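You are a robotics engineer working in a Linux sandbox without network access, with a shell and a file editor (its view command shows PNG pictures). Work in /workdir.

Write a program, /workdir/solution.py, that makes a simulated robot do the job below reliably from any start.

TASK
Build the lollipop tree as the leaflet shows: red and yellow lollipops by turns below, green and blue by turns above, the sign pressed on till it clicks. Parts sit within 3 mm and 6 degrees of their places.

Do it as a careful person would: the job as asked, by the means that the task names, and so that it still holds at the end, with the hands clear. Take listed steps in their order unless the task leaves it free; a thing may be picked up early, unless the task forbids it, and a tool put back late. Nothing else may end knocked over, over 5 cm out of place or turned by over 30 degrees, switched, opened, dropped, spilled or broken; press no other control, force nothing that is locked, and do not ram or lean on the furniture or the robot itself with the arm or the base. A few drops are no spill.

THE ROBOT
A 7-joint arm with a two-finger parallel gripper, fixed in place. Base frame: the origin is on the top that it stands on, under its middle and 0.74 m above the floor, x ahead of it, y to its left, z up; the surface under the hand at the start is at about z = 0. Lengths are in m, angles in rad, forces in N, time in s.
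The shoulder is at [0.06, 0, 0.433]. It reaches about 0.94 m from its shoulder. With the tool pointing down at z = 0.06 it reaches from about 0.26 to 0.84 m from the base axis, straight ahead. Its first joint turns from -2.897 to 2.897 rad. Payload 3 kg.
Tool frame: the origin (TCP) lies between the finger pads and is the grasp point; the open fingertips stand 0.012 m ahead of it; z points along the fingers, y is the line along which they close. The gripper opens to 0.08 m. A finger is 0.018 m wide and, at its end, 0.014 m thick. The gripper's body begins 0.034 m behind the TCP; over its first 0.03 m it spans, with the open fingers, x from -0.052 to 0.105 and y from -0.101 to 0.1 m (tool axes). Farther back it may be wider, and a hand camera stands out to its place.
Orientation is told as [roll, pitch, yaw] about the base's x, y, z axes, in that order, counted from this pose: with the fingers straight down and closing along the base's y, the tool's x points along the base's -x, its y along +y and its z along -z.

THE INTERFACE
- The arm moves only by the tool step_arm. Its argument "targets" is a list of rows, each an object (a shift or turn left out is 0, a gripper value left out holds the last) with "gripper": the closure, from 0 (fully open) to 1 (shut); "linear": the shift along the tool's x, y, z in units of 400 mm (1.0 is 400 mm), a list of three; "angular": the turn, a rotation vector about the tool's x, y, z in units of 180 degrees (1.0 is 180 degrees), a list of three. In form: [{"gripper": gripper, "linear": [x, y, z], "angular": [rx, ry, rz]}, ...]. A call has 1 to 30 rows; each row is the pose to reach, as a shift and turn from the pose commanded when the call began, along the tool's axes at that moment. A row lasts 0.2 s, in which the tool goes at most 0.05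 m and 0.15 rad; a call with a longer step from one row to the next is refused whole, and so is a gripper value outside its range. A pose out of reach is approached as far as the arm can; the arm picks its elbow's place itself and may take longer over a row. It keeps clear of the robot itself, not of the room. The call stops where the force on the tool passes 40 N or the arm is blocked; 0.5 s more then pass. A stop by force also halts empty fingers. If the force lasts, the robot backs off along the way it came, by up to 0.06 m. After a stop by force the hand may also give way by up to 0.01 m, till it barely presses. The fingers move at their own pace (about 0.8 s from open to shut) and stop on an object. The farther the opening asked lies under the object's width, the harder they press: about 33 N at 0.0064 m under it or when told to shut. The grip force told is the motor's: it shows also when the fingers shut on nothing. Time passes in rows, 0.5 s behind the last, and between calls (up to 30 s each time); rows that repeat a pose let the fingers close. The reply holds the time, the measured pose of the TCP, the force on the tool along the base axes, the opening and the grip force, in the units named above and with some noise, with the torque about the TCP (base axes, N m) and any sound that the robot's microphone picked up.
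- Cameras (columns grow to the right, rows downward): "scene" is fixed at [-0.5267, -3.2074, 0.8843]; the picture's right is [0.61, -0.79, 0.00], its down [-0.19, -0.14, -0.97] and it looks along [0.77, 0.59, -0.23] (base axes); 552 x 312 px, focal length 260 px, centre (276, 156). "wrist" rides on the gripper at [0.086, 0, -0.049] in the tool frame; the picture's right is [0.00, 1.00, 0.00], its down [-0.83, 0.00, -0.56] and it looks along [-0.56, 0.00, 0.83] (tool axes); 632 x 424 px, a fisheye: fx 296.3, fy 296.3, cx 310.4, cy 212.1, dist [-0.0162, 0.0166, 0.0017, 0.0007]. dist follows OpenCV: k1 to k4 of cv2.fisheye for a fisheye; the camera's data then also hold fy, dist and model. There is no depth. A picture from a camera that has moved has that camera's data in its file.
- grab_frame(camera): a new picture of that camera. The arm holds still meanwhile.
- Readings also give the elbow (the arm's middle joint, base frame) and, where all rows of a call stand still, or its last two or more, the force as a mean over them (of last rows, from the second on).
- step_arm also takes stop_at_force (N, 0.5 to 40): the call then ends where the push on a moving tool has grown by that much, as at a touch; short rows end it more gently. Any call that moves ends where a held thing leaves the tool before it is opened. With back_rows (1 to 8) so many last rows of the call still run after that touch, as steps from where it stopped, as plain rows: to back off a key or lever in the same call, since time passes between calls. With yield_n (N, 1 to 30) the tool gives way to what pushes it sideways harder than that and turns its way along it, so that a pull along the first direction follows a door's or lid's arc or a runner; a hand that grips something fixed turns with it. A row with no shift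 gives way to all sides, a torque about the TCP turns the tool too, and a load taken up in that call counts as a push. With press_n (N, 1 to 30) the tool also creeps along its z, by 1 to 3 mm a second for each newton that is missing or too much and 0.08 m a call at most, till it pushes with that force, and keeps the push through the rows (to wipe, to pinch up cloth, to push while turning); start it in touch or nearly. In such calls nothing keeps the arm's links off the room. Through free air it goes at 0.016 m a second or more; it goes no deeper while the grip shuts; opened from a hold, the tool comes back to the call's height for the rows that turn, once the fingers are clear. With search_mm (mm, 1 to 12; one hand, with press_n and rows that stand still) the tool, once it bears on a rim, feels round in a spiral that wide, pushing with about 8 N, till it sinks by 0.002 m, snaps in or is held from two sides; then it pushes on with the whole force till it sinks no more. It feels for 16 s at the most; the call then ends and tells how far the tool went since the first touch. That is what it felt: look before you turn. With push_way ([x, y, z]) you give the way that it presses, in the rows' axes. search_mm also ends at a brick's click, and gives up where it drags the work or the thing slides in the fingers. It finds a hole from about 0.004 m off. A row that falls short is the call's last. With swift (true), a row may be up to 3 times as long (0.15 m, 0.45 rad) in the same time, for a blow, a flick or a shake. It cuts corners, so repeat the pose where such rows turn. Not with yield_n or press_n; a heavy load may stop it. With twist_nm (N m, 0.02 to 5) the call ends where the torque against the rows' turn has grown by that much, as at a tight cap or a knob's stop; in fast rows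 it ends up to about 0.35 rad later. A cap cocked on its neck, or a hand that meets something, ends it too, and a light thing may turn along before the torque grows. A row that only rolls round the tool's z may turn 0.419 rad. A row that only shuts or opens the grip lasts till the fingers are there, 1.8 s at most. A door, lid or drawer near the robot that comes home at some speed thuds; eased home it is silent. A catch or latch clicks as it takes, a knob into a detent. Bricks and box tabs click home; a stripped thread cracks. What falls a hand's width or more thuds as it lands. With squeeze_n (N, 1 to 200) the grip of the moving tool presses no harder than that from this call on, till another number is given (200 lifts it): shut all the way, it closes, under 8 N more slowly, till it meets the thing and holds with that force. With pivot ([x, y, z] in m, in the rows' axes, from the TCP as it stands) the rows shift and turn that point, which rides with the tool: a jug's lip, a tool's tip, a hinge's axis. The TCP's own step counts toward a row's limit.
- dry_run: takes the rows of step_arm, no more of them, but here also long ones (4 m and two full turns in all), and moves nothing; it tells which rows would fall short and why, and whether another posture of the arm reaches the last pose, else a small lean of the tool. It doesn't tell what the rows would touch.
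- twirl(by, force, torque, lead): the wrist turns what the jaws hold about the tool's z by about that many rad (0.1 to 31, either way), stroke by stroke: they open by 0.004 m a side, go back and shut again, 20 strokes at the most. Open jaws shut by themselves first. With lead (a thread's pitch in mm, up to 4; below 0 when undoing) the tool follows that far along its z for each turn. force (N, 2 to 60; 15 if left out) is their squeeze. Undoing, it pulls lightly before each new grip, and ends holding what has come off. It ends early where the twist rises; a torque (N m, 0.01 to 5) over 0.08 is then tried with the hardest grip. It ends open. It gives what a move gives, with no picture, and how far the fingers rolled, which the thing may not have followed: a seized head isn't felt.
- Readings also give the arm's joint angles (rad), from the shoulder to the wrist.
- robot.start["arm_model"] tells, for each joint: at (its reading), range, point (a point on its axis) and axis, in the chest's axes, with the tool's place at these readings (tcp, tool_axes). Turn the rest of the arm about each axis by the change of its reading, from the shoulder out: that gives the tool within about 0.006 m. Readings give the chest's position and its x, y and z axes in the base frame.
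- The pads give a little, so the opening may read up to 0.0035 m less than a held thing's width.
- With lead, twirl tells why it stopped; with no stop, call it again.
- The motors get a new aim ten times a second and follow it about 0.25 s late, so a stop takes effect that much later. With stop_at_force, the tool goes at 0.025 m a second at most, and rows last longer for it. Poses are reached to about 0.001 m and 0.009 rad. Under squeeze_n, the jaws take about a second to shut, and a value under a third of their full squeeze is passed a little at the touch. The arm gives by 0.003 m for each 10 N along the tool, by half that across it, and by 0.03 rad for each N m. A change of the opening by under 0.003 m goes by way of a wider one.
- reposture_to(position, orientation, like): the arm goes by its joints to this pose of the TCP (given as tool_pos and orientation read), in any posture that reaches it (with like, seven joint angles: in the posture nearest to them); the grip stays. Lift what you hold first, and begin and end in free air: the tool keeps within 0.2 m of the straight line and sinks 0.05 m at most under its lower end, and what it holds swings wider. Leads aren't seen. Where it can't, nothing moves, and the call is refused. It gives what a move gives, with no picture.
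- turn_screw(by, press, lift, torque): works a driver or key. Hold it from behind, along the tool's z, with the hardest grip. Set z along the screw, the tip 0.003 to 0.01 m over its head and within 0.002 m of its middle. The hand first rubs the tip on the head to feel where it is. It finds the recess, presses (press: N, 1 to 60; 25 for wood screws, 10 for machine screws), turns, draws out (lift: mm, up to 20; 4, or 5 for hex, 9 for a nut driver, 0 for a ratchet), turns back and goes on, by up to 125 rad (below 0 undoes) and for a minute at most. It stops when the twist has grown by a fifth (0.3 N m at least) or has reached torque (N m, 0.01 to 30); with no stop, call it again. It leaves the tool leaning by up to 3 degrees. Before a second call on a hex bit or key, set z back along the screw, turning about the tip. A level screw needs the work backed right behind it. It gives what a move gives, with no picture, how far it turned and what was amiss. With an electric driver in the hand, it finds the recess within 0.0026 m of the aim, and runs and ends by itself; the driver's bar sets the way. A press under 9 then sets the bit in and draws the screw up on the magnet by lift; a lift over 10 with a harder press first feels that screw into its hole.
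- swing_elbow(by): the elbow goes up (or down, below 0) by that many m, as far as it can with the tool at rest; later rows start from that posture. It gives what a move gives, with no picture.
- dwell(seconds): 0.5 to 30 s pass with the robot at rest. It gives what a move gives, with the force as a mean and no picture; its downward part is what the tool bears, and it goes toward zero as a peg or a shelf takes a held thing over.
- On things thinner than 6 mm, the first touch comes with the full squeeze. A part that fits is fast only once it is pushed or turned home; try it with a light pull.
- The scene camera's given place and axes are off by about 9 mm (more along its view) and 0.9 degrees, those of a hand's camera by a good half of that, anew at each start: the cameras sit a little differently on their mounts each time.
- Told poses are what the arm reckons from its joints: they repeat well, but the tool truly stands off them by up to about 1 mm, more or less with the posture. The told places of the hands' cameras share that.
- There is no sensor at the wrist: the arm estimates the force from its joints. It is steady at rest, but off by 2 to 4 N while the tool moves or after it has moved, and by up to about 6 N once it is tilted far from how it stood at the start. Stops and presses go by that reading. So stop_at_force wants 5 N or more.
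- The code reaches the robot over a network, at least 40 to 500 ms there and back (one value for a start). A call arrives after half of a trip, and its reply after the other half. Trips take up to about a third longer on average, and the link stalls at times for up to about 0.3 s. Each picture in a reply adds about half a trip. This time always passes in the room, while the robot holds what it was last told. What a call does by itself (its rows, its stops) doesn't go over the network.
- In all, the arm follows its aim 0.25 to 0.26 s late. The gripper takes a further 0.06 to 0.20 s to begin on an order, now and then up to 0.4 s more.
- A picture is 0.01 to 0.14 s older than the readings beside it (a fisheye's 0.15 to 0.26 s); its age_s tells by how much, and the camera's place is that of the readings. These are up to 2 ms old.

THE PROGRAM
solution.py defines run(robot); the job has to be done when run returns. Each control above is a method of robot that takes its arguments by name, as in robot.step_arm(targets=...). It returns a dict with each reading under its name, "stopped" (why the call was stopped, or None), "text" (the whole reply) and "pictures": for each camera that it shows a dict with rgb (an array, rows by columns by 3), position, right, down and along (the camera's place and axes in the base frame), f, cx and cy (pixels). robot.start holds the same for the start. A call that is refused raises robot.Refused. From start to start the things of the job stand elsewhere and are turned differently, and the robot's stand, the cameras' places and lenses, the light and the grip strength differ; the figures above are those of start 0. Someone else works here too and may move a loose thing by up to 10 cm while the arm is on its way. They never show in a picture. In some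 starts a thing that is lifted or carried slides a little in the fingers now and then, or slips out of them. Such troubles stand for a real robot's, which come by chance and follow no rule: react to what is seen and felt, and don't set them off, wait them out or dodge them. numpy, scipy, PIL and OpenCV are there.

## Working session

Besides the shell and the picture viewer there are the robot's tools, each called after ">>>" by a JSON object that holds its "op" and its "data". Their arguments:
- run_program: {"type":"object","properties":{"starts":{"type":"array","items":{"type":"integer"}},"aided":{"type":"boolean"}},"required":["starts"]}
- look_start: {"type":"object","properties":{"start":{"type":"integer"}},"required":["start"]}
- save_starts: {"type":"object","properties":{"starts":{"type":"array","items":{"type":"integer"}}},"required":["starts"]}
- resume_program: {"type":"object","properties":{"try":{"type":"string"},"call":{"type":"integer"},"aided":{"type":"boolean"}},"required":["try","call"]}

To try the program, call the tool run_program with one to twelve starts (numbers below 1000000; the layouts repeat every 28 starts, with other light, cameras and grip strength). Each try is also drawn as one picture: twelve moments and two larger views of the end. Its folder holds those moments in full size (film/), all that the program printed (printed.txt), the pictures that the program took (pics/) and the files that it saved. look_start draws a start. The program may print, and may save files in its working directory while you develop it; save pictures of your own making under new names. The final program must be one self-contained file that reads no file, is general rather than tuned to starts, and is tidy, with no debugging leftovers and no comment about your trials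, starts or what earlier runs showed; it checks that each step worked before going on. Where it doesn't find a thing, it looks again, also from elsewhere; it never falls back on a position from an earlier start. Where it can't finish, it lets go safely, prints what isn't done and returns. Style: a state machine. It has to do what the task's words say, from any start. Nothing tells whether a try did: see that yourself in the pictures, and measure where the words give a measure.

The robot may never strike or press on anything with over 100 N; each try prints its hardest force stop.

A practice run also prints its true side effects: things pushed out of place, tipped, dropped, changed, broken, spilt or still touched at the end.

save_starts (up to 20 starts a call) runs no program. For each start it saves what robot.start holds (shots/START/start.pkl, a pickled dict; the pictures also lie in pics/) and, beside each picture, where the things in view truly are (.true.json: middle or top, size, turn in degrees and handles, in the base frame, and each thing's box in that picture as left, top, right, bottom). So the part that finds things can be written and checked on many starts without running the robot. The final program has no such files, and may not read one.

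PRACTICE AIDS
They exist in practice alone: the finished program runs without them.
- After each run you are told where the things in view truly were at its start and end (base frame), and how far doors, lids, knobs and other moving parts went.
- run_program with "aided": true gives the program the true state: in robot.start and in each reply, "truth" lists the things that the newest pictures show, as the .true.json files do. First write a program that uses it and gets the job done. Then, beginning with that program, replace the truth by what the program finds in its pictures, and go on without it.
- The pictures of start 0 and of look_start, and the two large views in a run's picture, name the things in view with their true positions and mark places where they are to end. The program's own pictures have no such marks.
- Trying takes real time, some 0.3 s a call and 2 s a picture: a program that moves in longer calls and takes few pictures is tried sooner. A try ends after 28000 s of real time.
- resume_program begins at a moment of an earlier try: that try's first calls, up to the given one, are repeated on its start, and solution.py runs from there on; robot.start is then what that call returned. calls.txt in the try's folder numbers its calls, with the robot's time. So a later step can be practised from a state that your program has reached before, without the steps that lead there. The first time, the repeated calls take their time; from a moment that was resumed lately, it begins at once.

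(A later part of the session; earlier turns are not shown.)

>>> {"op": "run_program", "data": {"starts": [196,198,199,200,202,204,206,208,210,214,217,222]}}

```text
start 196: the program ran to its end; ended at 1166 s after 560 calls; force stops 0; side effects: none; picture: runs/034_start196/film.png
truly, at the start (base frame, m): tree foot middle [0.492, 0.076, 0.093], turned 13.0 degrees; large lollipop middle [0.21, 0.161, 0.055], turned 14.0 degrees; large lollipop middle [0.709, 0.096, 0.055], turned 69.0 degrees; large lollipop middle [0.244, 0.221, 0.055], turned 94.0 degrees; large lollipop middle [0.644, 0.115, 0.055], turned 149.0 degrees; large lollipop middle [0.728, 0.163, 0.055], turned -171.0 degrees; large lollipop middle [0.303, 0.185, 0.055], turned -146.0 degrees; large lollipop middle [0.668, 0.072, 0.055], turned -91.0 degrees; large tier middle [0.262, 0.004, 0.017], turned -18.0 degrees; large lollipop middle [0.752, 0.119, 0.055], turned 29.0 degrees; large lollipop middle [0.256, 0.173, 0.055], turned 54.0 degrees; large lollipop middle [0.291, 0.233, 0.055], turned 94.0 degrees; large lollipop middle [0.686, 0.139, 0.055], turned 149.0 degrees; small tier middle [0.665, -0.045, 0.017], turned -10.0 degrees; spacer tube middle [0.839, -0.058, 0.034], turned 3.0 degrees; swirl sign middle [0.909, -0.055, 0.051], turned 63.0 degrees
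truly, at the end (base frame, m): tree foot middle [0.492, 0.076, 0.093], turned 13.0 degrees; large lollipop middle [0.473, 0.003, 0.094], turned -117.0 degrees; large lollipop middle [0.556, 0.115, 0.094], turned -147.0 degrees; large lollipop middle [0.418, 0.095, 0.094], turned 48.0 degrees; large lollipop middle [0.531, 0.012, 0.094], turned 59.0 degrees; large lollipop middle [0.509, 0.15, 0.094], turned -91.0 degrees; large lollipop middle [0.427, 0.038, 0.094], turned 160.0 degrees; large lollipop middle [0.565, 0.059, 0.094], turned -1.0 degrees; large lollipop middle [0.452, 0.141, 0.094], turned -154.0 degrees; large tier middle [0.491, 0.076, 0.057], turned 166.0 degrees; large lollipop middle [0.544, 0.062, 0.172], turned 77.0 degrees; large lollipop middle [0.504, 0.128, 0.172], turned 51.0 degrees; large lollipop middle [0.439, 0.089, 0.172], turned 81.0 degrees; large lollipop middle [0.479, 0.022, 0.172], turned 89.0 degrees; small tier middle [0.491, 0.075, 0.135], turned 166.0 degrees; swirl sign middle [0.492, 0.076, 0.208], turned 166.0 degrees
The tree is built.
calls 560 clock 1166.2 real 1519 MB 261

start 198: the program ran to its end; ended at 2339 s after 1162 calls; force stops 0; side effects: none; picture: runs/034_start198/film.png
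truly, at the start (base frame, m): tree foot middle [0.531, -0.127, 0.093], turned 154.0 degrees; large lollipop middle [0.638, -0.536, 0.055], turned 105.0 degrees; large lollipop middle [0.28, 0.022, 0.055], turned -174.0 degrees; large lollipop middle [0.577, -0.502, 0.055], turned -175.0 degrees; large lollipop middle [0.291, -0.045, 0.055], turned -94.0 degrees; large lollipop middle [0.613, -0.443, 0.055], turned -55.0 degrees; large lollipop middle [0.32, -0.004, 0.055], turned 26.0 degrees; large lollipop middle [0.589, -0.549, 0.055], turned 25.0 degrees; large tier middle [0.725, -0.277, 0.017], turned 163.0 degrees; large lollipop middle [0.625, -0.491, 0.055], turned 145.0 degrees; large lollipop middle [0.565, -0.456, 0.055], turned -175.0 degrees; small tier middle [0.47, 0.032, 0.017], turned 135.0 degrees; spacer tube middle [0.36, 0.082, 0.034], turned 114.0 degrees; swirl sign middle [0.331, 0.146, 0.051], turned 174.0 degrees; lollipop block middle [0.266, 0.003, 0.015], turned 146.0 degrees; leaflet middle [0.264, -0.33, 0.133], turned 121.0 degrees
truly, at the end (base frame, m): tree foot middle [0.531, -0.127, 0.093], turned 154.0 degrees; large lollipop middle [0.523, -0.052, 0.094], turned 84.0 degrees; large lollipop middle [0.482, -0.185, 0.094], turned 40.0 degrees; large lollipop middle [0.538, -0.202, 0.094], turned -149.0 degrees; large lollipop middle [0.472, -0.08, 0.094], turned 7.0 degrees; large lollipop middle [0.605, -0.12, 0.094], turned -68.0 degrees; large lollipop middle [0.578, -0.069, 0.094], turned 2.0 degrees; large lollipop middle [0.455, -0.135, 0.094], turned -127.0 degrees; large lollipop middle [0.589, -0.174, 0.094], turned 46.0 degrees; large tier middle [0.53, -0.127, 0.057], turned 141.0 degrees; large lollipop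 middle [0.584, -0.122, 0.172], turned 119.0 degrees; large lollipop middle [0.535, -0.181, 0.172], turned 122.0 degrees; large lollipop middle [0.476, -0.132, 0.172], turned 71.0 degrees; large lollipop middle [0.525, -0.073, 0.172], turned -39.0 degrees; small tier middle [0.53, -0.127, 0.135], turned -85.0 degrees; swirl sign middle [0.531, -0.127, 0.208], turned 6.0 degrees
The large tier is not where it was.
The way to the tree was cut short.
The sign has slipped out of the fingers.
The sign was not lifted.
The sign has slipped out of the fingers.
The sign is not seen in its place.
What is needed next is not to be seen or not to be reached.
The way to the tree was cut short.
The stick did not meet the bottom of its socket.
The part has left the fingers.
The blue lollipop has slipped out of the fingers.
The tree is built.
calls 1162 clock 2338.8 real 3133 MB 392

start 199: the program ran to its end; ended at 1247 s after 731 calls; force stops 0; side effects: none; picture: runs/034_start199/film.png
truly, at the start (base frame, m): tree foot middle [0.548, -0.159, 0.093], turned 117.0 degrees; large lollipop middle [0.672, -0.448, 0.055], turned 151.0 degrees; large lollipop middle [0.252, -0.054, 0.055], turned 148.0 degrees; large lollipop middle [0.606, -0.469, 0.055], turned -129.0 degrees; large lollipop middle [0.22, -0.114, 0.055], turned -132.0 degrees; large lollipop middle [0.588, -0.402, 0.055], turned -9.0 degrees; large lollipop middle [0.267, -0.098, 0.055], turned -12.0 degrees; large lollipop middle [0.648, -0.492, 0.055], turned 71.0 degrees; large tier middle [0.75, -0.266, 0.017], turned 129.0 degrees; large lollipop middle [0.238, -0.007, 0.055], turned 108.0 degrees; large lollipop middle [0.63, -0.426, 0.055], turned -169.0 degrees; large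 lollipop middle [0.564, -0.446, 0.055], turned -129.0 degrees; small tier middle [0.44, 0.028, 0.017], turned 149.0 degrees; spacer tube middle [0.398, 0.154, 0.034], turned 129.0 degrees; swirl sign middle [0.353, 0.208, 0.051], turned -171.0 degrees; peg board middle [0.376, 0.181, 0.013], turned 129.0 degrees
truly, at the end (base frame, m): tree foot middle [0.548, -0.159, 0.093], turned 117.0 degrees; large lollipop middle [0.622, -0.148, 0.094], turned -3.0 degrees; large lollipop middle [0.608, -0.203, 0.094], turned 113.0 degrees; large lollipop middle [0.473, -0.169, 0.094], turned -146.0 degrees; large lollipop middle [0.593, -0.098, 0.094], turned -70.0 degrees; large lollipop middle [0.558, -0.233, 0.094], turned 166.0 degrees; large lollipop middle [0.488, -0.113, 0.094], turned -87.0 degrees; large lollipop middle [0.537, -0.084, 0.094], turned -20.0 degrees; large lollipop middle [0.502, -0.218, 0.094], turned -140.0 degrees; large tier middle [0.548, -0.158, 0.057], turned -127.0 degrees; large lollipop middle [0.543, -0.105, 0.172], turned 173.0 degrees; large lollipop middle [0.601, -0.155, 0.172], turned 28.0 degrees; large lollipop middle [0.552, -0.213, 0.172], turned -2.0 degrees; large lollipop middle [0.493, -0.162, 0.172], turned 134.0 degrees; small tier middle [0.547, -0.159, 0.135], turned 4.0 degrees; swirl sign middle [0.548, -0.159, 0.208], turned 96.0 degrees
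The stick did not meet the bottom of its socket.
The stick did not meet the bottom of its socket.
The stick did not meet the bottom of its socket.
The tree is built.
calls 731 clock 1246.8 real 1688 MB 336

start 200: the program ran to its end; ended at 991 s after 565 calls; force stops 0; side effects: none; picture: runs/034_start200/film.png
truly, at the start (base frame, m): tree foot middle [0.548, -0.152, 0.093], turned 142.0 degrees; large lollipop middle [0.689, -0.434, 0.055], turned 163.0 degrees; large lollipop middle [0.279, -0.037, 0.055], turned -153.0 degrees; large lollipop middle [0.629, -0.468, 0.055], turned -117.0 degrees; large lollipop middle [0.314, -0.095, 0.055], turned -73.0 degrees; large lollipop middle [0.221, -0.074, 0.055], turned -33.0 degrees; large lollipop middle [0.597, -0.407, 0.055], turned 3.0 degrees; large lollipop middle [0.325, -0.046, 0.055], turned 47.0 degrees; large lollipop middle [0.675, -0.482, 0.055], turned 83.0 degrees; large tier middle [0.731, -0.223, 0.017], turned 145.0 degrees; large lollipop middle [0.232, -0.025, 0.055], turned 167.0 degrees; large lollipop middle [0.644, -0.421, 0.055], turned -157.0 degrees; large lollipop middle [0.583, -0.455, 0.055], turned -117.0 degrees; large lollipop middle [0.267, -0.084, 0.055], turned -73.0 degrees; small tier middle [0.467, -0.003, 0.017], turned 125.0 degrees; spacer tube middle [0.388, 0.179, 0.034], turned 150.0 degrees
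truly, at the end (base frame, m): tree foot middle [0.548, -0.152, 0.093], turned 142.0 degrees; large lollipop middle [0.5, -0.211, 0.094], turned 172.0 degrees; large lollipop middle [0.623, -0.145, 0.094], turned 173.0 degrees; large lollipop middle [0.606, -0.2, 0.094], turned 73.0 degrees; large lollipop middle [0.473, -0.161, 0.094], turned 160.0 degrees; large lollipop middle [0.595, -0.094, 0.094], turned 46.0 degrees; large lollipop middle [0.556, -0.227, 0.094], turned 152.0 degrees; large lollipop middle [0.489, -0.105, 0.094], turned 48.0 degrees; large lollipop middle [0.539, -0.078, 0.094], turned -148.0 degrees; large tier middle [0.548, -0.152, 0.057], turned -174.0 degrees; large lollipop middle [0.506, -0.118, 0.172], turned -111.0 degrees; large lollipop middle [0.514, -0.195, 0.172], turned -81.0 degrees; large lollipop middle [0.59, -0.186, 0.172], turned 63.0 degrees; large lollipop middle [0.582, -0.11, 0.172], turned -33.0 degrees; small tier middle [0.548, -0.152, 0.135], turned 51.0 degrees; swirl sign middle [0.548, -0.152, 0.208], turned 141.0 degrees
The yellow lollipop is not where it was.
The tree is built.
calls 565 clock 990.7 real 1445 MB 332

start 202: the program ran to its end; ended at 973 s after 581 calls; force stops 0; side effects: none; picture: runs/034_start202/film.png
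truly, at the start (base frame, m): tree foot middle [0.342, 0.433, 0.093], turned 50.0 degrees; large lollipop middle [0.044, 0.266, 0.055], turned 63.0 degrees; large lollipop middle [0.539, 0.635, 0.055], turned 89.0 degrees; large lollipop middle [0.471, 0.631, 0.055], turned 169.0 degrees; large lollipop middle [0.534, 0.704, 0.055], turned -151.0 degrees; large lollipop middle [0.087, 0.352, 0.055], turned -97.0 degrees; large lollipop middle [0.509, 0.598, 0.055], turned -71.0 degrees; large tier middle [0.221, 0.179, 0.017], turned 44.0 degrees; large lollipop middle [0.572, 0.671, 0.055], turned 49.0 degrees; large lollipop middle [0.064, 0.309, 0.055], turned 103.0 degrees; large lollipop middle [0.043, 0.374, 0.055], turned 143.0 degrees; large lollipop middle [0.503, 0.667, 0.055], turned 169.0 degrees; small tier middle [0.536, 0.449, 0.017], turned 51.0 degrees; spacer tube middle [0.602, 0.546, 0.034], turned 21.0 degrees; swirl sign middle [0.667, 0.571, 0.051], turned 81.0 degrees; leaflet middle [0.185, 0.716, 0.133], turned 46.0 degrees
truly, at the end (base frame, m): tree foot middle [0.342, 0.433, 0.093], turned 50.0 degrees; large lollipop middle [0.306, 0.5, 0.094], turned -49.0 degrees; large lollipop middle [0.413, 0.41, 0.094], turned 160.0 degrees; large lollipop middle [0.275, 0.398, 0.094], turned 59.0 degrees; large lollipop middle [0.363, 0.505, 0.094], turned -26.0 degrees; large lollipop middle [0.408, 0.468, 0.094], turned -37.0 degrees; large lollipop middle [0.319, 0.361, 0.094], turned -57.0 degrees; large lollipop middle [0.377, 0.366, 0.094], turned -49.0 degrees; large lollipop middle [0.269, 0.455, 0.094], turned -113.0 degrees; large tier middle [0.341, 0.433, 0.057], turned 73.0 degrees; large lollipop middle [0.39, 0.458, 0.172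], turned -166.0 degrees; large lollipop middle [0.317, 0.482, 0.172], turned 99.0 degrees; large lollipop middle [0.293, 0.409, 0.172], turned 90.0 degrees; large lollipop middle [0.366, 0.385, 0.172], turned -145.0 degrees; small tier middle [0.342, 0.434, 0.135], turned 27.0 degrees; swirl sign middle [0.342, 0.433, 0.208], turned -152.0 degrees
The tree is built.
calls 581 clock 972.6 real 1445 MB 332

start 204: the program ran to its end; ended at 925 s after 538 calls; force stops 0; side effects: none; picture: runs/034_start204/film.png
truly, at the start (base frame, m): tree foot middle [0.527, -0.154, 0.093], turned 150.0 degrees; large lollipop middle [0.584, -0.452, 0.055], turned 98.0 degrees; large lollipop middle [0.292, -0.153, 0.055], turned 180.0 degrees; large lollipop middle [0.528, -0.412, 0.055], turned 178.0 degrees; large lollipop middle [0.297, -0.221, 0.055], turned -100.0 degrees; large lollipop middle [0.223, -0.159, 0.055], turned -60.0 degrees; large lollipop middle [0.571, -0.357, 0.055], turned -62.0 degrees; large lollipop middle [0.329, -0.183, 0.055], turned 20.0 degrees; large lollipop middle [0.535, -0.46, 0.055], turned 18.0 degrees; large tier middle [0.734, -0.264, 0.017], turned 152.0 degrees; large lollipop middle [0.256, -0.121, 0.055], turned 140.0 degrees; large lollipop middle [0.577, -0.406, 0.055], turned 138.0 degrees; large lollipop middle [0.521, -0.365, 0.055], turned 178.0 degrees; large lollipop middle [0.26, -0.19, 0.055], turned -100.0 degrees; small tier middle [0.447, 0.022, 0.017], turned 144.0 degrees; spacer tube middle [0.354, 0.13, 0.034], turned 134.0 degrees
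truly, at the end (base frame, m): tree foot middle [0.527, -0.154, 0.093], turned 150.0 degrees; large lollipop middle [0.481, -0.214, 0.094], turned -177.0 degrees; large lollipop middle [0.516, -0.08, 0.094], turned -167.0 degrees; large lollipop middle [0.587, -0.199, 0.094], turned 81.0 degrees; large lollipop middle [0.452, -0.165, 0.094], turned -76.0 degrees; large lollipop middle [0.572, -0.094, 0.094], turned 40.0 degrees; large lollipop middle [0.601, -0.143, 0.094], turned -24.0 degrees; large lollipop middle [0.466, -0.11, 0.094], turned 17.0 degrees; large lollipop middle [0.537, -0.229, 0.094], turned -20.0 degrees; large tier middle [0.527, -0.154, 0.057], turned -37.0 degrees; large lollipop middle [0.484, -0.121, 0.172], turned -124.0 degrees; large lollipop middle [0.493, -0.197, 0.172], turned 40.0 degrees; large lollipop middle [0.57, -0.188, 0.172], turned -175.0 degrees; large lollipop middle [0.56, -0.112, 0.172], turned -37.0 degrees; small tier middle [0.527, -0.155, 0.135], turned 52.0 degrees; swirl sign middle [0.527, -0.154, 0.208], turned 141.0 degrees
The tree is built.
calls 538 clock 924.9 real 1402 MB 267

start 206: the program ran to its end; ended at 932 s after 546 calls; force stops 0; side effects: none; picture: runs/034_start206/film.png
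truly, at the start (base frame, m): tree foot middle [0.471, 0.279, 0.093], turned 161.0 degrees; large lollipop middle [0.731, 0.107, 0.055], turned -179.0 degrees; large lollipop middle [0.684, 0.056, 0.055], turned -99.0 degrees; large lollipop middle [0.323, 0.085, 0.055], turned -47.0 degrees; large lollipop middle [0.635, 0.105, 0.055], turned 21.0 degrees; large lollipop middle [0.312, 0.134, 0.055], turned 73.0 degrees; large lollipop middle [0.731, 0.057, 0.055], turned 101.0 degrees; large tier middle [0.724, 0.299, 0.017], turned -141.0 degrees; large lollipop middle [0.683, 0.105, 0.055], turned -139.0 degrees; large lollipop middle [0.636, 0.055, 0.055], turned -99.0 degrees; small tier middle [0.29, 0.274, 0.017], turned -179.0 degrees; leaflet middle [0.408, -0.113, 0.133], turned 179.0 degrees; lollipop block middle [0.683, 0.081, 0.015], turned -179.0 degrees; lollipop block middle [0.27, 0.099, 0.015], turned -167.0 degrees
truly, at the end (base frame, m): tree foot middle [0.471, 0.279, 0.093], turned 161.0 degrees; large lollipop middle [0.546, 0.287, 0.094], turned -141.0 degrees; large lollipop middle [0.412, 0.326, 0.094], turned 167.0 degrees; large lollipop middle [0.48, 0.205, 0.094], turned -154.0 degrees; large lollipop middle [0.424, 0.22, 0.094], turned 13.0 degrees; large lollipop middle [0.463, 0.354, 0.094], turned 18.0 degrees; large lollipop middle [0.53, 0.232, 0.094], turned 16.0 degrees; large lollipop middle [0.396, 0.27, 0.094], turned 83.0 degrees; large lollipop middle [0.518, 0.338, 0.094], turned 151.0 degrees; large tier middle [0.471, 0.279, 0.057], turned 97.0 degrees; large lollipop middle [0.525, 0.286, 0.172], turned 149.0 degrees; large lollipop middle [0.478, 0.225, 0.172], turned 132.0 degrees; large lollipop middle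 [0.417, 0.272, 0.172], turned 99.0 degrees; large lollipop middle [0.464, 0.333, 0.172], turned 2.0 degrees; small tier middle [0.471, 0.279, 0.135], turned 7.0 degrees; swirl sign middle [0.471, 0.279, 0.208], turned -172.0 degrees
The tree is built.
calls 546 clock 931.8 real 1395 MB 266

start 208: the program ran to its end; ended at 1189 s after 656 calls; force stops 0; side effects: none; picture: runs/034_start208/film.png
truly, at the start (base frame, m): tree foot middle [0.454, 0.063, 0.093], turned 8.0 degrees; large lollipop middle [0.135, 0.248, 0.055], turned -21.0 degrees; large lollipop middle [0.676, 0.13, 0.055], turned 33.0 degrees; large lollipop middle [0.198, 0.277, 0.055], turned 59.0 degrees; large lollipop middle [0.635, 0.184, 0.055], turned 113.0 degrees; large lollipop middle [0.73, 0.173, 0.055], turned 153.0 degrees; large lollipop middle [0.225, 0.213, 0.055], turned 179.0 degrees; large lollipop middle [0.629, 0.135, 0.055], turned -127.0 degrees; large lollipop middle [0.153, 0.294, 0.055], turned -101.0 degrees; large tier middle [0.258, 0.059, 0.017], turned 20.0 degrees; large lollipop middle [0.724, 0.124, 0.055], turned -7.0 degrees; large lollipop middle [0.179, 0.232, 0.055], turned 19.0 degrees; large lollipop middle [0.243, 0.26, 0.055], turned 59.0 degrees; large lollipop middle [0.683, 0.179, 0.055], turned 113.0 degrees; small tier middle [0.661, -0.026, 0.017], turned 15.0 degrees; spacer tube middle [0.824, 0.11, 0.034], turned -24.0 degrees
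truly, at the end (base frame, m): tree foot middle [0.454, 0.063, 0.093], turned 8.0 degrees; large lollipop middle [0.519, 0.1, 0.094], turned -102.0 degrees; large lollipop middle [0.433, -0.01, 0.094], turned 62.0 degrees; large lollipop middle [0.388, 0.026, 0.094], turned 16.0 degrees; large lollipop middle [0.474, 0.135, 0.094], turned -42.0 degrees; large lollipop middle [0.416, 0.128, 0.094], turned 94.0 degrees; large lollipop middle [0.527, 0.043, 0.094], turned 141.0 degrees; large lollipop middle [0.491, -0.002, 0.094], turned -10.0 degrees; large lollipop middle [0.381, 0.083, 0.094], turned 111.0 degrees; large tier middle [0.454, 0.063, 0.057], turned -61.0 degrees; large lollipop middle [0.481, 0.016, 0.172], turned 79.0 degrees; large lollipop middle [0.407, 0.035, 0.172], turned -66.0 degrees; large lollipop middle [0.427, 0.11, 0.172], turned 78.0 degrees; large lollipop middle [0.501, 0.09, 0.172], turned -74.0 degrees; small tier middle [0.454, 0.063, 0.135], turned 120.0 degrees; swirl sign middle [0.454, 0.063, 0.208], turned 120.0 degrees
The stick did not meet the bottom of its socket.
The stick did not meet the bottom of its socket.
The tree is built.
calls 656 clock 1189.3 real 1627 MB 333

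start 210: the program ran to its end; ended at 992 s after 593 calls; force stops 0; side effects: none; picture: runs/034_start210/film.png
truly, at the start (base frame, m): tree foot middle [0.547, -0.183, 0.093], turned 140.0 degrees; large lollipop middle [0.595, -0.473, 0.055], turned 112.0 degrees; large lollipop middle [0.319, 0.012, 0.055], turned -177.0 degrees; large lollipop middle [0.531, -0.447, 0.055], turned -168.0 degrees; large lollipop middle [0.327, -0.056, 0.055], turned -97.0 degrees; large lollipop middle [0.251, 0.002, 0.055], turned -57.0 degrees; large lollipop middle [0.56, -0.384, 0.055], turned -48.0 degrees; large lollipop middle [0.357, -0.016, 0.055], turned 23.0 degrees; large lollipop middle [0.548, -0.491, 0.055], turned 32.0 degrees; large tier middle [0.723, -0.275, 0.017], turned 118.0 degrees; large lollipop middle [0.281, 0.042, 0.055], turned 143.0 degrees; large lollipop middle [0.577, -0.429, 0.055], turned 152.0 degrees; large lollipop middle [0.513, -0.402, 0.055], turned -168.0 degrees; large lollipop middle [0.289, -0.027, 0.055], turned -97.0 degrees; small tier middle [0.48, 0.009, 0.017], turned 120.0 degrees; spacer tube middle [0.429, 0.15, 0.034], turned 131.0 degrees
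truly, at the end (base frame, m): tree foot middle [0.547, -0.183, 0.093], turned 140.0 degrees; large lollipop middle [0.553, -0.258, 0.094], turned 124.0 degrees; large lollipop middle [0.596, -0.126, 0.094], turned -168.0 degrees; large lollipop middle [0.54, -0.108, 0.094], turned -112.0 degrees; large lollipop middle [0.49, -0.135, 0.094], turned 36.0 degrees; large lollipop middle [0.622, -0.177, 0.094], turned -67.0 degrees; large lollipop middle [0.604, -0.233, 0.094], turned -159.0 degrees; large lollipop middle [0.472, -0.19, 0.094], turned 18.0 degrees; large lollipop middle [0.498, -0.24, 0.094], turned 179.0 degrees; large tier middle [0.547, -0.183, 0.057], turned -85.0 degrees; large lollipop middle [0.544, -0.129, 0.172], turned 162.0 degrees; large lollipop middle [0.494, -0.187, 0.172], turned 74.0 degrees; large lollipop middle [0.551, -0.237, 0.172], turned 43.0 degrees; large lollipop middle [0.602, -0.179, 0.172], turned -119.0 degrees; small tier middle [0.548, -0.183, 0.135], turned 4.0 degrees; swirl sign middle [0.547, -0.183, 0.208], turned 94.0 degrees
The yellow lollipop is not where it was.
The stick did not meet the bottom of its socket.
The hand did not come clear.
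The tree is built.
calls 593 clock 992.1 real 1493 MB 269

start 214: the program ran to its end; ended at 1024 s after 644 calls; force stops 0; side effects: none; picture: runs/034_start214/film.png
truly, at the start (base frame, m): tree foot middle [0.55, -0.112, 0.093], turned 149.0 degrees; large lollipop middle [0.674, -0.474, 0.055], turned 124.0 degrees; large lollipop middle [0.359, -0.044, 0.055], turned 166.0 degrees; large lollipop middle [0.606, -0.462, 0.055], turned -156.0 degrees; large lollipop middle [0.347, -0.111, 0.055], turned -114.0 degrees; large lollipop middle [0.29, -0.033, 0.055], turned -74.0 degrees; large lollipop middle [0.62, -0.394, 0.055], turned -36.0 degrees; large lollipop middle [0.387, -0.081, 0.055], turned 6.0 degrees; large lollipop middle [0.633, -0.502, 0.055], turned 44.0 degrees; large tier middle [0.722, -0.229, 0.017], turned 104.0 degrees; large lollipop middle [0.331, -0.004, 0.055], turned 126.0 degrees; large lollipop middle [0.647, -0.435, 0.055], turned 164.0 degrees; large lollipop middle [0.578, -0.423, 0.055], turned -156.0 degrees; large lollipop middle [0.319, -0.072, 0.055], turned -114.0 degrees; small tier middle [0.458, 0.07, 0.017], turned 118.0 degrees; spacer tube middle [0.367, 0.165, 0.034], turned 139.0 degrees
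truly, at the end (base frame, m): tree foot middle [0.55, -0.113, 0.093], turned 149.0 degrees; large lollipop middle [0.624, -0.097, 0.094], turned -74.0 degrees; large lollipop middle [0.591, -0.049, 0.094], turned 22.0 degrees; large lollipop middle [0.567, -0.186, 0.094], turned -173.0 degrees; large lollipop middle [0.488, -0.071, 0.094], turned -136.0 degrees; large lollipop middle [0.535, -0.039, 0.094], turned -37.0 degrees; large lollipop middle [0.614, -0.153, 0.094], turned 52.0 degrees; large lollipop middle [0.477, -0.128, 0.094], turned 50.0 degrees; large lollipop middle [0.509, -0.175, 0.094], turned -174.0 degrees; large tier middle [0.551, -0.112, 0.057], turned 12.0 degrees; large lollipop middle [0.604, -0.102, 0.172], turned 106.0 degrees; large lollipop middle [0.56, -0.165, 0.172], turned -177.0 degrees; large lollipop middle [0.497, -0.123, 0.172], turned 141.0 degrees; large lollipop middle [0.539, -0.059, 0.172], turned 37.0 degrees; small tier middle [0.55, -0.113, 0.135], turned 11.0 degrees; swirl sign middle [0.55, -0.113, 0.208], turned -169.0 degrees
The stick did not meet the bottom of its socket.
The stick did not meet the bottom of its socket.
The stick did not meet the bottom of its socket.
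The stick did not meet the bottom of its socket.
The stick did not meet the bottom of its socket.
The stick did not meet the bottom of its socket.
The tree is built.
calls 644 clock 1023.8 real 1522 MB 270

start 217: the program ran to its end; ended at 936 s after 578 calls; force stops 0; side effects: none; picture: runs/034_start217/film.png
truly, at the start (base frame, m): tree foot middle [0.563, -0.122, 0.093], turned 118.0 degrees; large lollipop middle [0.552, -0.449, 0.055], turned 110.0 degrees; large lollipop middle [0.29, -0.092, 0.055], turned -164.0 degrees; large lollipop middle [0.489, -0.421, 0.055], turned -170.0 degrees; large lollipop middle [0.313, -0.156, 0.055], turned -84.0 degrees; large lollipop middle [0.52, -0.358, 0.055], turned -50.0 degrees; large lollipop middle [0.333, -0.11, 0.055], turned 36.0 degrees; large lollipop middle [0.505, -0.466, 0.055], turned 30.0 degrees; large tier middle [0.694, -0.287, 0.017], turned 154.0 degrees; large lollipop middle [0.535, -0.405, 0.055], turned 150.0 degrees; large lollipop middle [0.472, -0.375, 0.055], turned -170.0 degrees; large lollipop middle [0.269, -0.136, 0.055], turned -84.0 degrees; small tier middle [0.432, 0.068, 0.017], turned 117.0 degrees; spacer tube middle [0.3, 0.032, 0.034], turned 135.0 degrees; swirl sign middle [0.25, 0.082, 0.051], turned -165.0 degrees; peg board middle [0.275, 0.057, 0.013], turned 135.0 degrees
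truly, at the end (base frame, m): tree foot middle [0.563, -0.122, 0.093], turned 118.0 degrees; large lollipop middle [0.515, -0.18, 0.094], turned 180.0 degrees; large lollipop middle [0.556, -0.047, 0.094], turned 122.0 degrees; large lollipop middle [0.621, -0.17, 0.094], turned 68.0 degrees; large lollipop middle [0.488, -0.129, 0.094], turned -2.0 degrees; large lollipop middle [0.61, -0.064, 0.094], turned -43.0 degrees; large lollipop middle [0.57, -0.197, 0.094], turned 66.0 degrees; large lollipop middle [0.505, -0.074, 0.094], turned -14.0 degrees; large lollipop middle [0.638, -0.115, 0.094], turned -45.0 degrees; large tier middle [0.563, -0.122, 0.057], turned -84.0 degrees; large lollipop middle [0.605, -0.157, 0.172], turned 75.0 degrees; large lollipop middle [0.528, -0.163, 0.172], turned -38.0 degrees; large lollipop middle [0.522, -0.087, 0.172], turned -168.0 degrees; large lollipop middle [0.599, -0.081, 0.172], turned -36.0 degrees; small tier middle [0.564, -0.122, 0.135], turned 50.0 degrees; swirl sign middle [0.563, -0.122, 0.208], turned 141.0 degrees
The way to the tree was cut short.
The small tier has slipped out of the fingers.
The tree is built.
calls 578 clock 935.5 real 1429 MB 277

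start 222: the program ran to its end; ended at 2341 s after 1106 calls; force stops 0; side effects: none; picture: runs/034_start222/film.png
truly, at the start (base frame, m): tree foot middle [0.519, 0.083, 0.093], turned -26.0 degrees; large lollipop middle [0.287, 0.13, 0.055], turned 23.0 degrees; large lollipop middle [0.312, 0.195, 0.055], turned 103.0 degrees; large lollipop middle [0.744, 0.205, 0.055], turned 97.0 degrees; large lollipop middle [0.833, 0.168, 0.055], turned 137.0 degrees; large lollipop middle [0.375, 0.168, 0.055], turned -137.0 degrees; large lollipop middle [0.268, 0.177, 0.055], turned -57.0 degrees; large tier middle [0.284, -0.012, 0.017], turned -12.0 degrees; large lollipop middle [0.33, 0.15, 0.055], turned 63.0 degrees; large lollipop middle [0.356, 0.214, 0.055], turned 103.0 degrees; large lollipop middle [0.789, 0.187, 0.055], turned 97.0 degrees; small tier middle [0.7, 0.0, 0.017], turned 22.0 degrees; spacer tube middle [0.816, 0.027, 0.034], turned 6.0 degrees; leaflet middle [0.603, 0.41, 0.133], turned -1.0 degrees; lollipop block middle [0.321, 0.172, 0.015], turned 23.0 degrees; large lollipop carton middle [0.09, 0.45, 0.05], turned -4.0 degrees
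truly, at the end (base frame, m): tree foot middle [0.515, 0.089, 0.093], turned -26.0 degrees; large lollipop middle [0.555, 0.024, 0.094], turned 74.0 degrees; large lollipop middle [0.498, 0.015, 0.094], turned 64.0 degrees; large lollipop middle [0.452, 0.048, 0.094], turned 45.0 degrees; large lollipop middle [0.533, 0.161, 0.094], turned -37.0 degrees; large lollipop middle [0.579, 0.129, 0.094], turned -61.0 degrees; large lollipop middle [0.442, 0.105, 0.094], turned -87.0 degrees; large lollipop middle [0.475, 0.152, 0.094], turned -126.0 degrees; large lollipop middle [0.589, 0.072, 0.094], turned 110.0 degrees; large tier middle [0.516, 0.088, 0.057], turned 122.0 degrees; large lollipop middle [0.486, 0.136, 0.17], turned -141.0 degrees; large lollipop middle [0.468, 0.062, 0.172], turned -117.0 degrees; large lollipop middle [0.499, 0.161, 0.01], turned 121.0 degrees; large lollipop middle [0.561, 0.118, 0.172], turned -53.0 degrees; small tier middle [0.515, 0.089, 0.135], turned 32.0 degrees; swirl sign middle [0.515, 0.089, 0.208], turned 121.0 degrees
The stick did not meet the bottom of its socket.
The part has left the fingers.
The yellow lollipop has slipped out of the fingers.
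The stick did not meet the bottom of its socket.
The part has left the fingers.
The green lollipop has slipped out of the fingers.
The red lollipop was not lifted.
What is needed next is not to be seen or not to be reached.
The way to the tree was cut short.
The way to the tree was cut short.
The way to the tree was cut short.
The way to the tree was cut short.
The way to the tree was cut short.
The way to the tree was cut short.
The way to the part was barred.
What is needed next is not to be seen or not to be reached.
Not on the tree: 1 x green lollipop
calls 1106 clock 2341.1 real 2923 MB 384
```

```bash
cd /workdir; grep -v "fit@\|has_moved\|along_streak\|   travel \[\|push\|twist\|gauged\|align\|release\|check\|plant\|force on the tool\|   loose" runs/034_start222/log.txt | sed -n '/green lollipop$/,$p' | cut -c1-200 | tail -130
```

```text
[684] t=1331 grasp red lollipop
[687] t=1337 gauge red lollipop
[688] t=1337 carry red lollipop
   route red lollipop [667.6, -49.2, 16.0] (large tier 0.0) 4.89 0.26 [ 0.89  0.39 -0.1   2.45 -1.44  1.15 -3.23] 6.9s
[707] t=1368 choose red lollipop
   route green lollipop [813.0, 121.2, 89.0] (small tier 2.0) ( 0.17 (0.2 0.0) 0.0 0.0) 0.32 [ 0.16  0.85  0.    1.44  0.    0.66 -0.02] 11.1s
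[707] t=1368 approach green lollipop
[718] t=1400 grasp green lollipop
[721] t=1406 gauge green lollipop
[722] t=1406 carry green lollipop
   route green lollipop [813.4, 122.2, 89.3] (small tier 2.0) 2.09 0.49 [ 0.52  0.07  0.    2.44 -0.62  0.91 -3.33] 6.3s
[737] t=1430 choose green lollipop
   route blue lollipop [788.4, 186.0, 89.0] (small tier 1.0) ( 0.0 (0.0 0.0) 0.0 0.0) 0.32 [ 0.25  0.91 -0.    1.26 -0.    0.97  0.25] 1.0s
[737] t=1430 approach blue lollipop
[747] t=1451 grasp blue lollipop
[750] t=1456 gauge blue lollipop
[751] t=1456 carry blue lollipop
   route blue lollipop [788.7, 186.7, 89.1] (small tier 1.0) 3.14 0.01 [ 0.25  0.36  0.05  1.98 -0.15  1.12 -3.3 ] 5.4s
[767] t=1481 choose blue lollipop
[767] t=1481 survey blue lollipop
[769] t=1483 search blue lollipop
[795] t=1523 take_stock blue lollipop
[795] t=1523 choose blue lollipop
[795] t=1523 search blue lollipop
[804] t=1556 take_stock blue lollipop
[804] t=1556 choose blue lollipop
[804] t=1556 search blue lollipop
[814] t=1597 take_stock blue lollipop
[814] t=1597 choose blue lollipop
[814] t=1597 search blue lollipop
[832] t=1658 take_stock blue lollipop
[832] t=1658 choose blue lollipop
[832] t=1658 search blue lollipop
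   SETBACK What is needed next is not to be seen or not to be reached. | 
[832] t=1658 recover blue lollipop
[832] t=1658 survey blue lollipop
[834] t=1689 search blue lollipop
[859] t=1726 take_stock blue lollipop
[859] t=1726 choose blue lollipop
   route red lollipop [471.1, 159.4, 126.1] aside ( 6.11 (-0.7 0.0) 0.0 0.0) 0.64 [ 0.82  0.38 -0.09  2.35 -1.05  1.18 -0.37] 5.5s
[859] t=1726 approach red lollipop
[868] t=1767 grasp red lollipop
[871] t=1773 lay_down red lollipop
   laid [680.0, -36.0, 16.0][ 0.93 -0.33  0.16] 1.68 27.5s
[878] t=1795 survey red lollipop
[880] t=1797 search red lollipop
[914] t=1844 take_stock red lollipop
[914] t=1844 choose red lollipop
   route red lollipop [672.1, -28.0, 16.0] (large tier 0.0) ( 4.71 (0.8 0.3) 0.0 0.0) 0.69 [-0.18  0.93  0.06  1.39  0.25  1.38  0.33] 3.4s
[914] t=1844 approach red lollipop
[920] t=1882 replan red lollipop
[921] t=1883 choose red lollipop
   route red lollipop [672.5, -28.3, 13.7] aside ( 1.57 (-1.55 0.0) 0.0 0.0) 0.06 [-0.08  0.72  0.03  1.7   0.11  1.18 -2.93] 2.0s
[921] t=1883 approach red lollipop
[928] t=1897 replan red lollipop
[929] t=1899 choose red lollipop
   route red lollipop [671.9, -27.6, 16.0] (large tier 0.0) ( 4.71 (0.8 -0.3) 0.0 0.0) 0.68 [-0.02  0.99 -0.01  1.25 -0.04  1.52  0.01] 5.5s
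[929] t=1899 approach red lollipop
[940] t=1924 grasp red lollipop
[943] t=1930 gauge red lollipop
[944] t=1930 carry red lollipop
   travel None
   travel None
   travel None
   travel None
   SETBACK The way to the tree was cut short. | 
[947] t=1943 recover red lollipop
[947] t=1943 gauge red lollipop
[952] t=1951 carry red lollipop
   travel None
   travel None
   travel None
   SETBACK The way to the tree was cut short. | 
[954] t=1960 recover red lollipop
[954] t=1960 gauge red lollipop
[955] t=1960 carry red lollipop
   travel None
   SETBACK The way to the tree was cut short. | 
[955] t=1960 recover red lollipop
[955] t=1960 survey red lollipop
[956] t=1960 search red lollipop
[981] t=2002 take_stock red lollipop
[981] t=2002 gauge red lollipop
[987] t=2035 carry red lollipop
   travel None
   travel None
   travel None
   SETBACK The way to the tree was cut short. | 
[989] t=2044 recover red lollipop
[989] t=2044 gauge red lollipop
[990] t=2044 carry red lollipop
   travel None
   SETBACK The way to the tree was cut short. | 
[990] t=2044 recover red lollipop
[990] t=2044 gauge red lollipop
[991] t=2044 carry red lollipop
   travel None
   SETBACK The way to the tree was cut short. | 
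[991] t=2044 recover red lollipop
[991] t=2044 survey red lollipop
[992] t=2044 search red lollipop
[1017] t=2085 take_stock red lollipop
[1017] t=2085 gauge red lollipop
[1018] t=2085 carry red lollipop
   route red lollipop [672.3, -27.3, 16.0] (large tier 0.0) 5.24 1297.38 [ 2.06  1.07 -1.11  2.46 -0.24  0.67  1.61] 6.9s
[1033] t=2134 choose red lollipop
   route red lollipop [469.7, 162.2, 123.8] aside ( 0.52 (-0.7 0.0) 0.0 0.0) 1.24 [ 0.75  0.24 -0.06  2.58 -1.6   0.97 -0.59] 6.9s
[1033] t=2134 approach red lollipop
   REFUSED reposture_to it found no way there; nothing moved
   REFUSED reposture_to it found no way there; nothing moved
   REFUSED reposture_to it found no way there; nothing moved
   REFUSED reposture_to it found no way there; nothing moved
   SETBACK The way to the part was barred. | 
[1040] t=2146 recover red lollipop
[1040] t=2146 survey red lollipop
[1042] t=2148 search red lollipop
[1068] t=2186 take_stock red lollipop
[1068] t=2186 choose red lollipop
[1068] t=2186 search red lollipop
[1077] t=2217 take_stock red lollipop
[1077] t=2217 choose red lollipop
[1077] t=2217 search red lollipop
[1087] t=2254 take_stock red lollipop
[1087] t=2254 choose red lollipop
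[1087] t=2254 search red lollipop
[1105] t=2310 take_stock red lollipop
[1105] t=2310 choose red lollipop
[1105] t=2310 search red lollipop
   SETBACK What is needed next is not to be seen or not to be reached. | 
[1105] t=2310 finish red lollipop
```

```bash
cd /workdir; grep -B10 -A3 "did not come clear" runs/034_start210/log.txt | cut -c1-200; echo; grep "SETBACK\|laid\|route\|None$" runs/034_start198/log.txt | grep -v gauged | cut -c1-200 | head -60
```

```text
   fit@555 small tier x8 score 0.76 shift [1.0, -0.5, -0.6] turn [-1.7, 0.5, 44.7]
   has_moved False
   fit@557 small tier x1 score 0.81 shift [0.2, 0.1, -0.4] turn [-1.5, 1.1, 0.2]
[558] t=934 plant blue lollipop
   call 559 step_arm stopped: stopped in row 17: the force on the tool changed by as much  heard: None [0.2, 1.2, 2.9]
   push -0.4
   fit@560 small tier x1 score 0.78 shift [-1.1, 0.6, -0.4] turn [-4.5, 1.5, 0.5]
   fit@560 small tier x8 score 0.76 shift [-1.0, 0.2, 0.1] turn [-5.4, -0.9, 45.5]
   twist -2.7
[561] t=940 release blue lollipop
   SETBACK The hand did not come clear. | 
[563] t=943 recover blue lollipop
[564] t=944 survey blue lollipop
[566] t=946 search blue lollipop

   route large tier [725.1, -276.2, -0.0]  ( 2.62 (0.0 0.0) 0.0 0.0) 0.0 [-0.39  0.89 -0.    1.44 -0.    0.81 -2.71] 1.3s
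   SETBACK The large tier is not where it was. | 
   route large tier [730.0, -188.0, 0.0]  ( 2.79 (0.0 0.0) 0.0 0.0) 0.0 [-0.27  0.82 -0.    1.58 -0.    0.75 -2.76] 0.2s
   route large tier [729.9, -188.6, 0.7]  5.67 0.0 [-0.26  0.1   0.    2.44  0.    0.61 -2.4 ] 5.1s
   route spacer [359.1, 82.4, 12.0]  ( 3.14 (0.45 0.0) 0.0 0.0) 0.74 [ 0.22  0.16  0.01  2.7   0.15  0.73 -3.04] 0.8s
   route spacer [359.4, 81.8, 12.7]  0.35 0.0 [-0.27  0.28  0.    2.09  0.01  1.2  -3.14] 4.5s
   route small tier [469.4, 32.7, 0.0]  ( 5.59 (0.0 0.0) 0.0 0.0) 0.04 [ 0.08  0.26 -0.    2.67 -0.    0.21  1.56] 0.2s
   route small tier [469.6, 32.1, 0.7]  2.36 0.0 [-0.26  0.1   0.    2.44  0.    0.61 -1.3 ] 8.1s
   route sign [329.8, 146.3, 12.0]  ( 3.14 (0.45 0.0) 0.0 0.0) 0.35 [ 0.4   0.08  0.01  2.73  0.32  0.75 -2.91] 1.8s
   SETBACK The way to the tree was cut short. | the held thing left the tool; the commanded pose is now the measured o
   route red lollipop [319.1, -2.4, 89.0] aside ( 0.17 (-1.0 0.0) 0.0 0.0) 0.11 [ 0.07  0.28 -0.01  2.45 -0.1   1.41 -0.05] 2.2s
   laid [514.0, -314.0, 16.0][-0.17 -0.97  0.16] 1.48 19.1s
   route yellow lollipop [290.2, -44.9, 89.0] aside ( 0.0 (-1.0 0.0) 0.0 0.0) 0.11 [-0.11  0.28 -0.01  2.45 -0.1   1.41 -0.05] 2.3s
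   laid [634.0, -290.0, 16.0][ 0.99 -0.    0.16] 1.93 15.9s
   route yellow lollipop [278.5, 22.1, 89.0] aside ( 0.17 (-1.0 0.0) 0.0 0.0) 0.19 [ 0.13  0.26 -0.    2.48 -0.04  1.4  -0.02] 1.0s
   laid [466.0, 46.0, 16.0][0.17 0.97 0.16] 4.21 11.0s
   route sign [325.0, -53.7, 11.5] aside ( 1.62 (-1.67 -0.45) 0.0 0.0) 2.29 [-0.16  0.17  0.02  2.96 -0.21  0.02 -3.19] 2.1s
   SETBACK The sign was not lifted. | 
   route sign [329.4, -59.3, 11.5] aside ( 1.57 (-1.55 -0.3) 0.04 0.0) 4.22 [-0.05  0.21 -0.02  2.78 -0.2   0.26 -3.18] 0.6s
   laid [682.0, -194.0, 6.7][ 0.99 -0.07 -0.1 ] 3.43 13.0s
   route sign [632.4, -191.1, 11.5]  ( -1.57 (1.1 0.0) 0.0 0.0) 0.96 [-0.26  0.95 -0.03  1.32 -0.1   1.42 -0.19] 1.1s
   route sign [633.5, -191.9, 11.5]  3.14 0.02 [-0.21  0.77  0.08  1.5  -0.27  1.95 -3.32] 7.9s
   SETBACK The sign is not seen in its place. | 
   SETBACK What is needed next is not to be seen or not to be reached. | 
   route sign [530.7, -126.5, 170.2]  ( 0.0 (-0.3 0.0) 0.0 0.0) 0.34 [-0.36  0.07  0.01  2.41  0.44  0.77  0.76] 0.6s
   route sign [530.3, -126.5, 170.0]  4.71 0.0 [-0.22  0.17 -0.01  2.21 -0.11  1.04 -0.26] 2.1s
   route yellow lollipop [634.0, -290.1, 16.0] (large tier 4.0) ( 4.71 (0.9 0.0) 0.0 0.0) 0.68 [-0.38  0.97 -0.04  1.28 -0.16  1.36 -0.33] 4.9s
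   travel None
   travel None
   travel None
   travel None
   SETBACK The way to the tree was cut short. | 
   route yellow lollipop [634.3, -291.0, 16.0] (large tier 4.0) 3.84 1.03 [ 0.33  0.3  -0.07  2.62 -1.42  1.15 -3.1 ] 7.0s
   route yellow lollipop [462.9, 48.1, 16.0] (large tier 6.0) ( 4.71 (0.6 0.0) 0.0 0.0) 0.9 [ 0.48  0.45 -0.12  2.38 -0.83  0.95 -0.37] 1.7s
   route yellow lollipop [463.2, 48.1, 16.0] (large tier 6.0) 4.89 0.18 [-0.86  0.36  0.1   2.37  1.11  1.05 -2.73] 6.6s
   route red lollipop [513.1, -313.6, 16.0] (large tier 5.0) ( 4.89 (0.7 0.0) 0.0 0.0) 1.09 [-0.92  0.67  0.14  1.92  0.65  1.03  0.38] 4.1s
   route red lollipop [512.4, -314.8, 16.0] (large tier 5.0) 5.24 0.78 [-0.73  0.16  0.03  2.74  1.68  0.95 -3.12] 4.4s
   route red lollipop [637.6, -534.5, 89.0] (large tier 3.0) ( 4.19 (0.0 0.0) 0.0 0.0) 0.37 [-0.75  1.08 -0.    0.95 -0.    1.12  1.35] 4.9s
   route red lollipop [636.3, -536.7, 88.9] (large tier 3.0) 5.76 0.26 [ 0.13  0.23 -0.15  2.52 -0.79  0.43  1.7 ] 5.8s
   SETBACK The stick did not meet the bottom of its socket. | stopped in row 9: the force on the tool changed by as much as was aske
   route red lollipop [636.3, -536.7, 88.9] (large tier 3.0) 4.36 0.63 [ 0.09  0.24 -0.1   2.51 -0.82  0.46 -3.14] 7.6s
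   route red lollipop [576.5, -500.7, 89.0] (large tier 7.0) ( 1.05 (0.0 0.0) 0.0 0.0) 0.32 [-0.77  0.79 -0.    1.47 -0.    0.88 -1.82] 0.9s
   route red lollipop [577.1, -500.6, 88.9] (large tier 7.0) 1.92 0.03 [-0.58  0.43  0.07  2.14  0.37  0.79 -2.34] 3.6s
   route yellow lollipop [589.2, -548.3, 89.0] (large tier 0.0) ( 1.92 (0.0 0.0) 0.0 0.0) 0.32 [-0.8   0.95 -0.    1.18 -0.    1.01 -2.72] 1.4s
   route yellow lollipop [588.4, -548.1, 89.8] (large tier 0.0) 1.05 0.0 [-0.4   0.6   0.03  1.82  0.13  1.04 -2.78] 6.4s
   route red lollipop [210.7, 10.7, 89.0] (large tier 1.0) ( 3.49 (0.2 0.15) 0.0 0.0) 3.96 [ 0.03  0.14  0.35  2.74  2.75 -0.51  0.42] 1.3s
   route red lollipop [211.3, 9.6, 89.4] (large tier 1.0) 5.93 0.01 [-0.13  0.73  0.02  1.6  -0.27  1.33 -3.26] 16.2s
   route yellow lollipop [613.3, -442.8, 89.0] (large tier 2.0) ( 2.44 (0.0 0.0) 0.0 0.0) 0.32 [-0.67  0.76 -0.    1.53 -0.    0.85 -3.12] 1.7s
   route yellow lollipop [612.3, -442.2, 89.7] (large tier 2.0) 0.17 0.15 [-0.01  0.48 -0.    2.06 -0.37  0.88 -3.25] 5.1s
   route green lollipop [563.9, -454.7, 89.0] (small tier 1.0) ( 2.09 (0.0 0.0) 0.0 0.0) 0.32 [-0.73  0.67 -0.    1.69 -0.    0.78 -2.83] 21.1s
   route green lollipop [563.9, -454.7, 89.2] (small tier 1.0) 1.05 0.47 [-0.15 -0.15 -0.1   2.85  0.79  0.15 -1.11] 4.5s
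   route blue lollipop [250.3, -16.6, 89.0] (small tier 0.0) ( 2.97 (0.8 0.0) 0.0 0.0) 0.47 [-0.12  0.06  0.    2.71  0.05  1.17 -3.12] 12.7s
   SETBACK The part has left the fingers. | the held thing left the tool; the commanded pose is now the measured o
   route blue lollipop [412.5, -331.8, 16.0] aside ( 4.89 (1.3 0.9) 0.0 0.0) 0.99 [-0.56  0.42 -0.11  2.3  -0.52  0.65 -1.39] 7.4s
   laid [610.0, -314.0, 16.0][ 0.42 -0.89  0.16] 1.32 15.8s
   route blue lollipop [614.4, -311.2, 16.0] (small tier 0.0) ( 4.71 (0.8 0.0) 0.0 0.0) 0.69 [-0.64  1.01  0.06  1.24  0.23  1.44  0.42] 3.4s
   route blue lollipop [614.3, -312.3, 16.0] (small tier 0.0) 3.84 0.74 [ 0.2   0.45 -0.    2.   -0.66  1.6  -3.3 ] 9.7s
   route green lollipop [239.6, 52.1, 89.0] (small tier 3.0) ( 3.49 (0.6 0.0) 0.0 0.0) 1.28 [ 0.3  -0.09 -0.    2.86 -0.03  0.97 -3.16] 12.2s
   route green lollipop [241.5, 52.3, 89.2] (small tier 3.0) 5.93 0.01 [-0.17  0.87  0.05  1.2  -0.22  1.98 -3.3 ] 7.0s
   route blue lollipop [625.6, -488.5, 89.0] (small tier 2.0) ( 2.09 (0.0 0.0) 0.0 0.0) 0.32 [-0.71  0.89 -0.    1.29 -0.    0.96 -2.81] 1.2s
```

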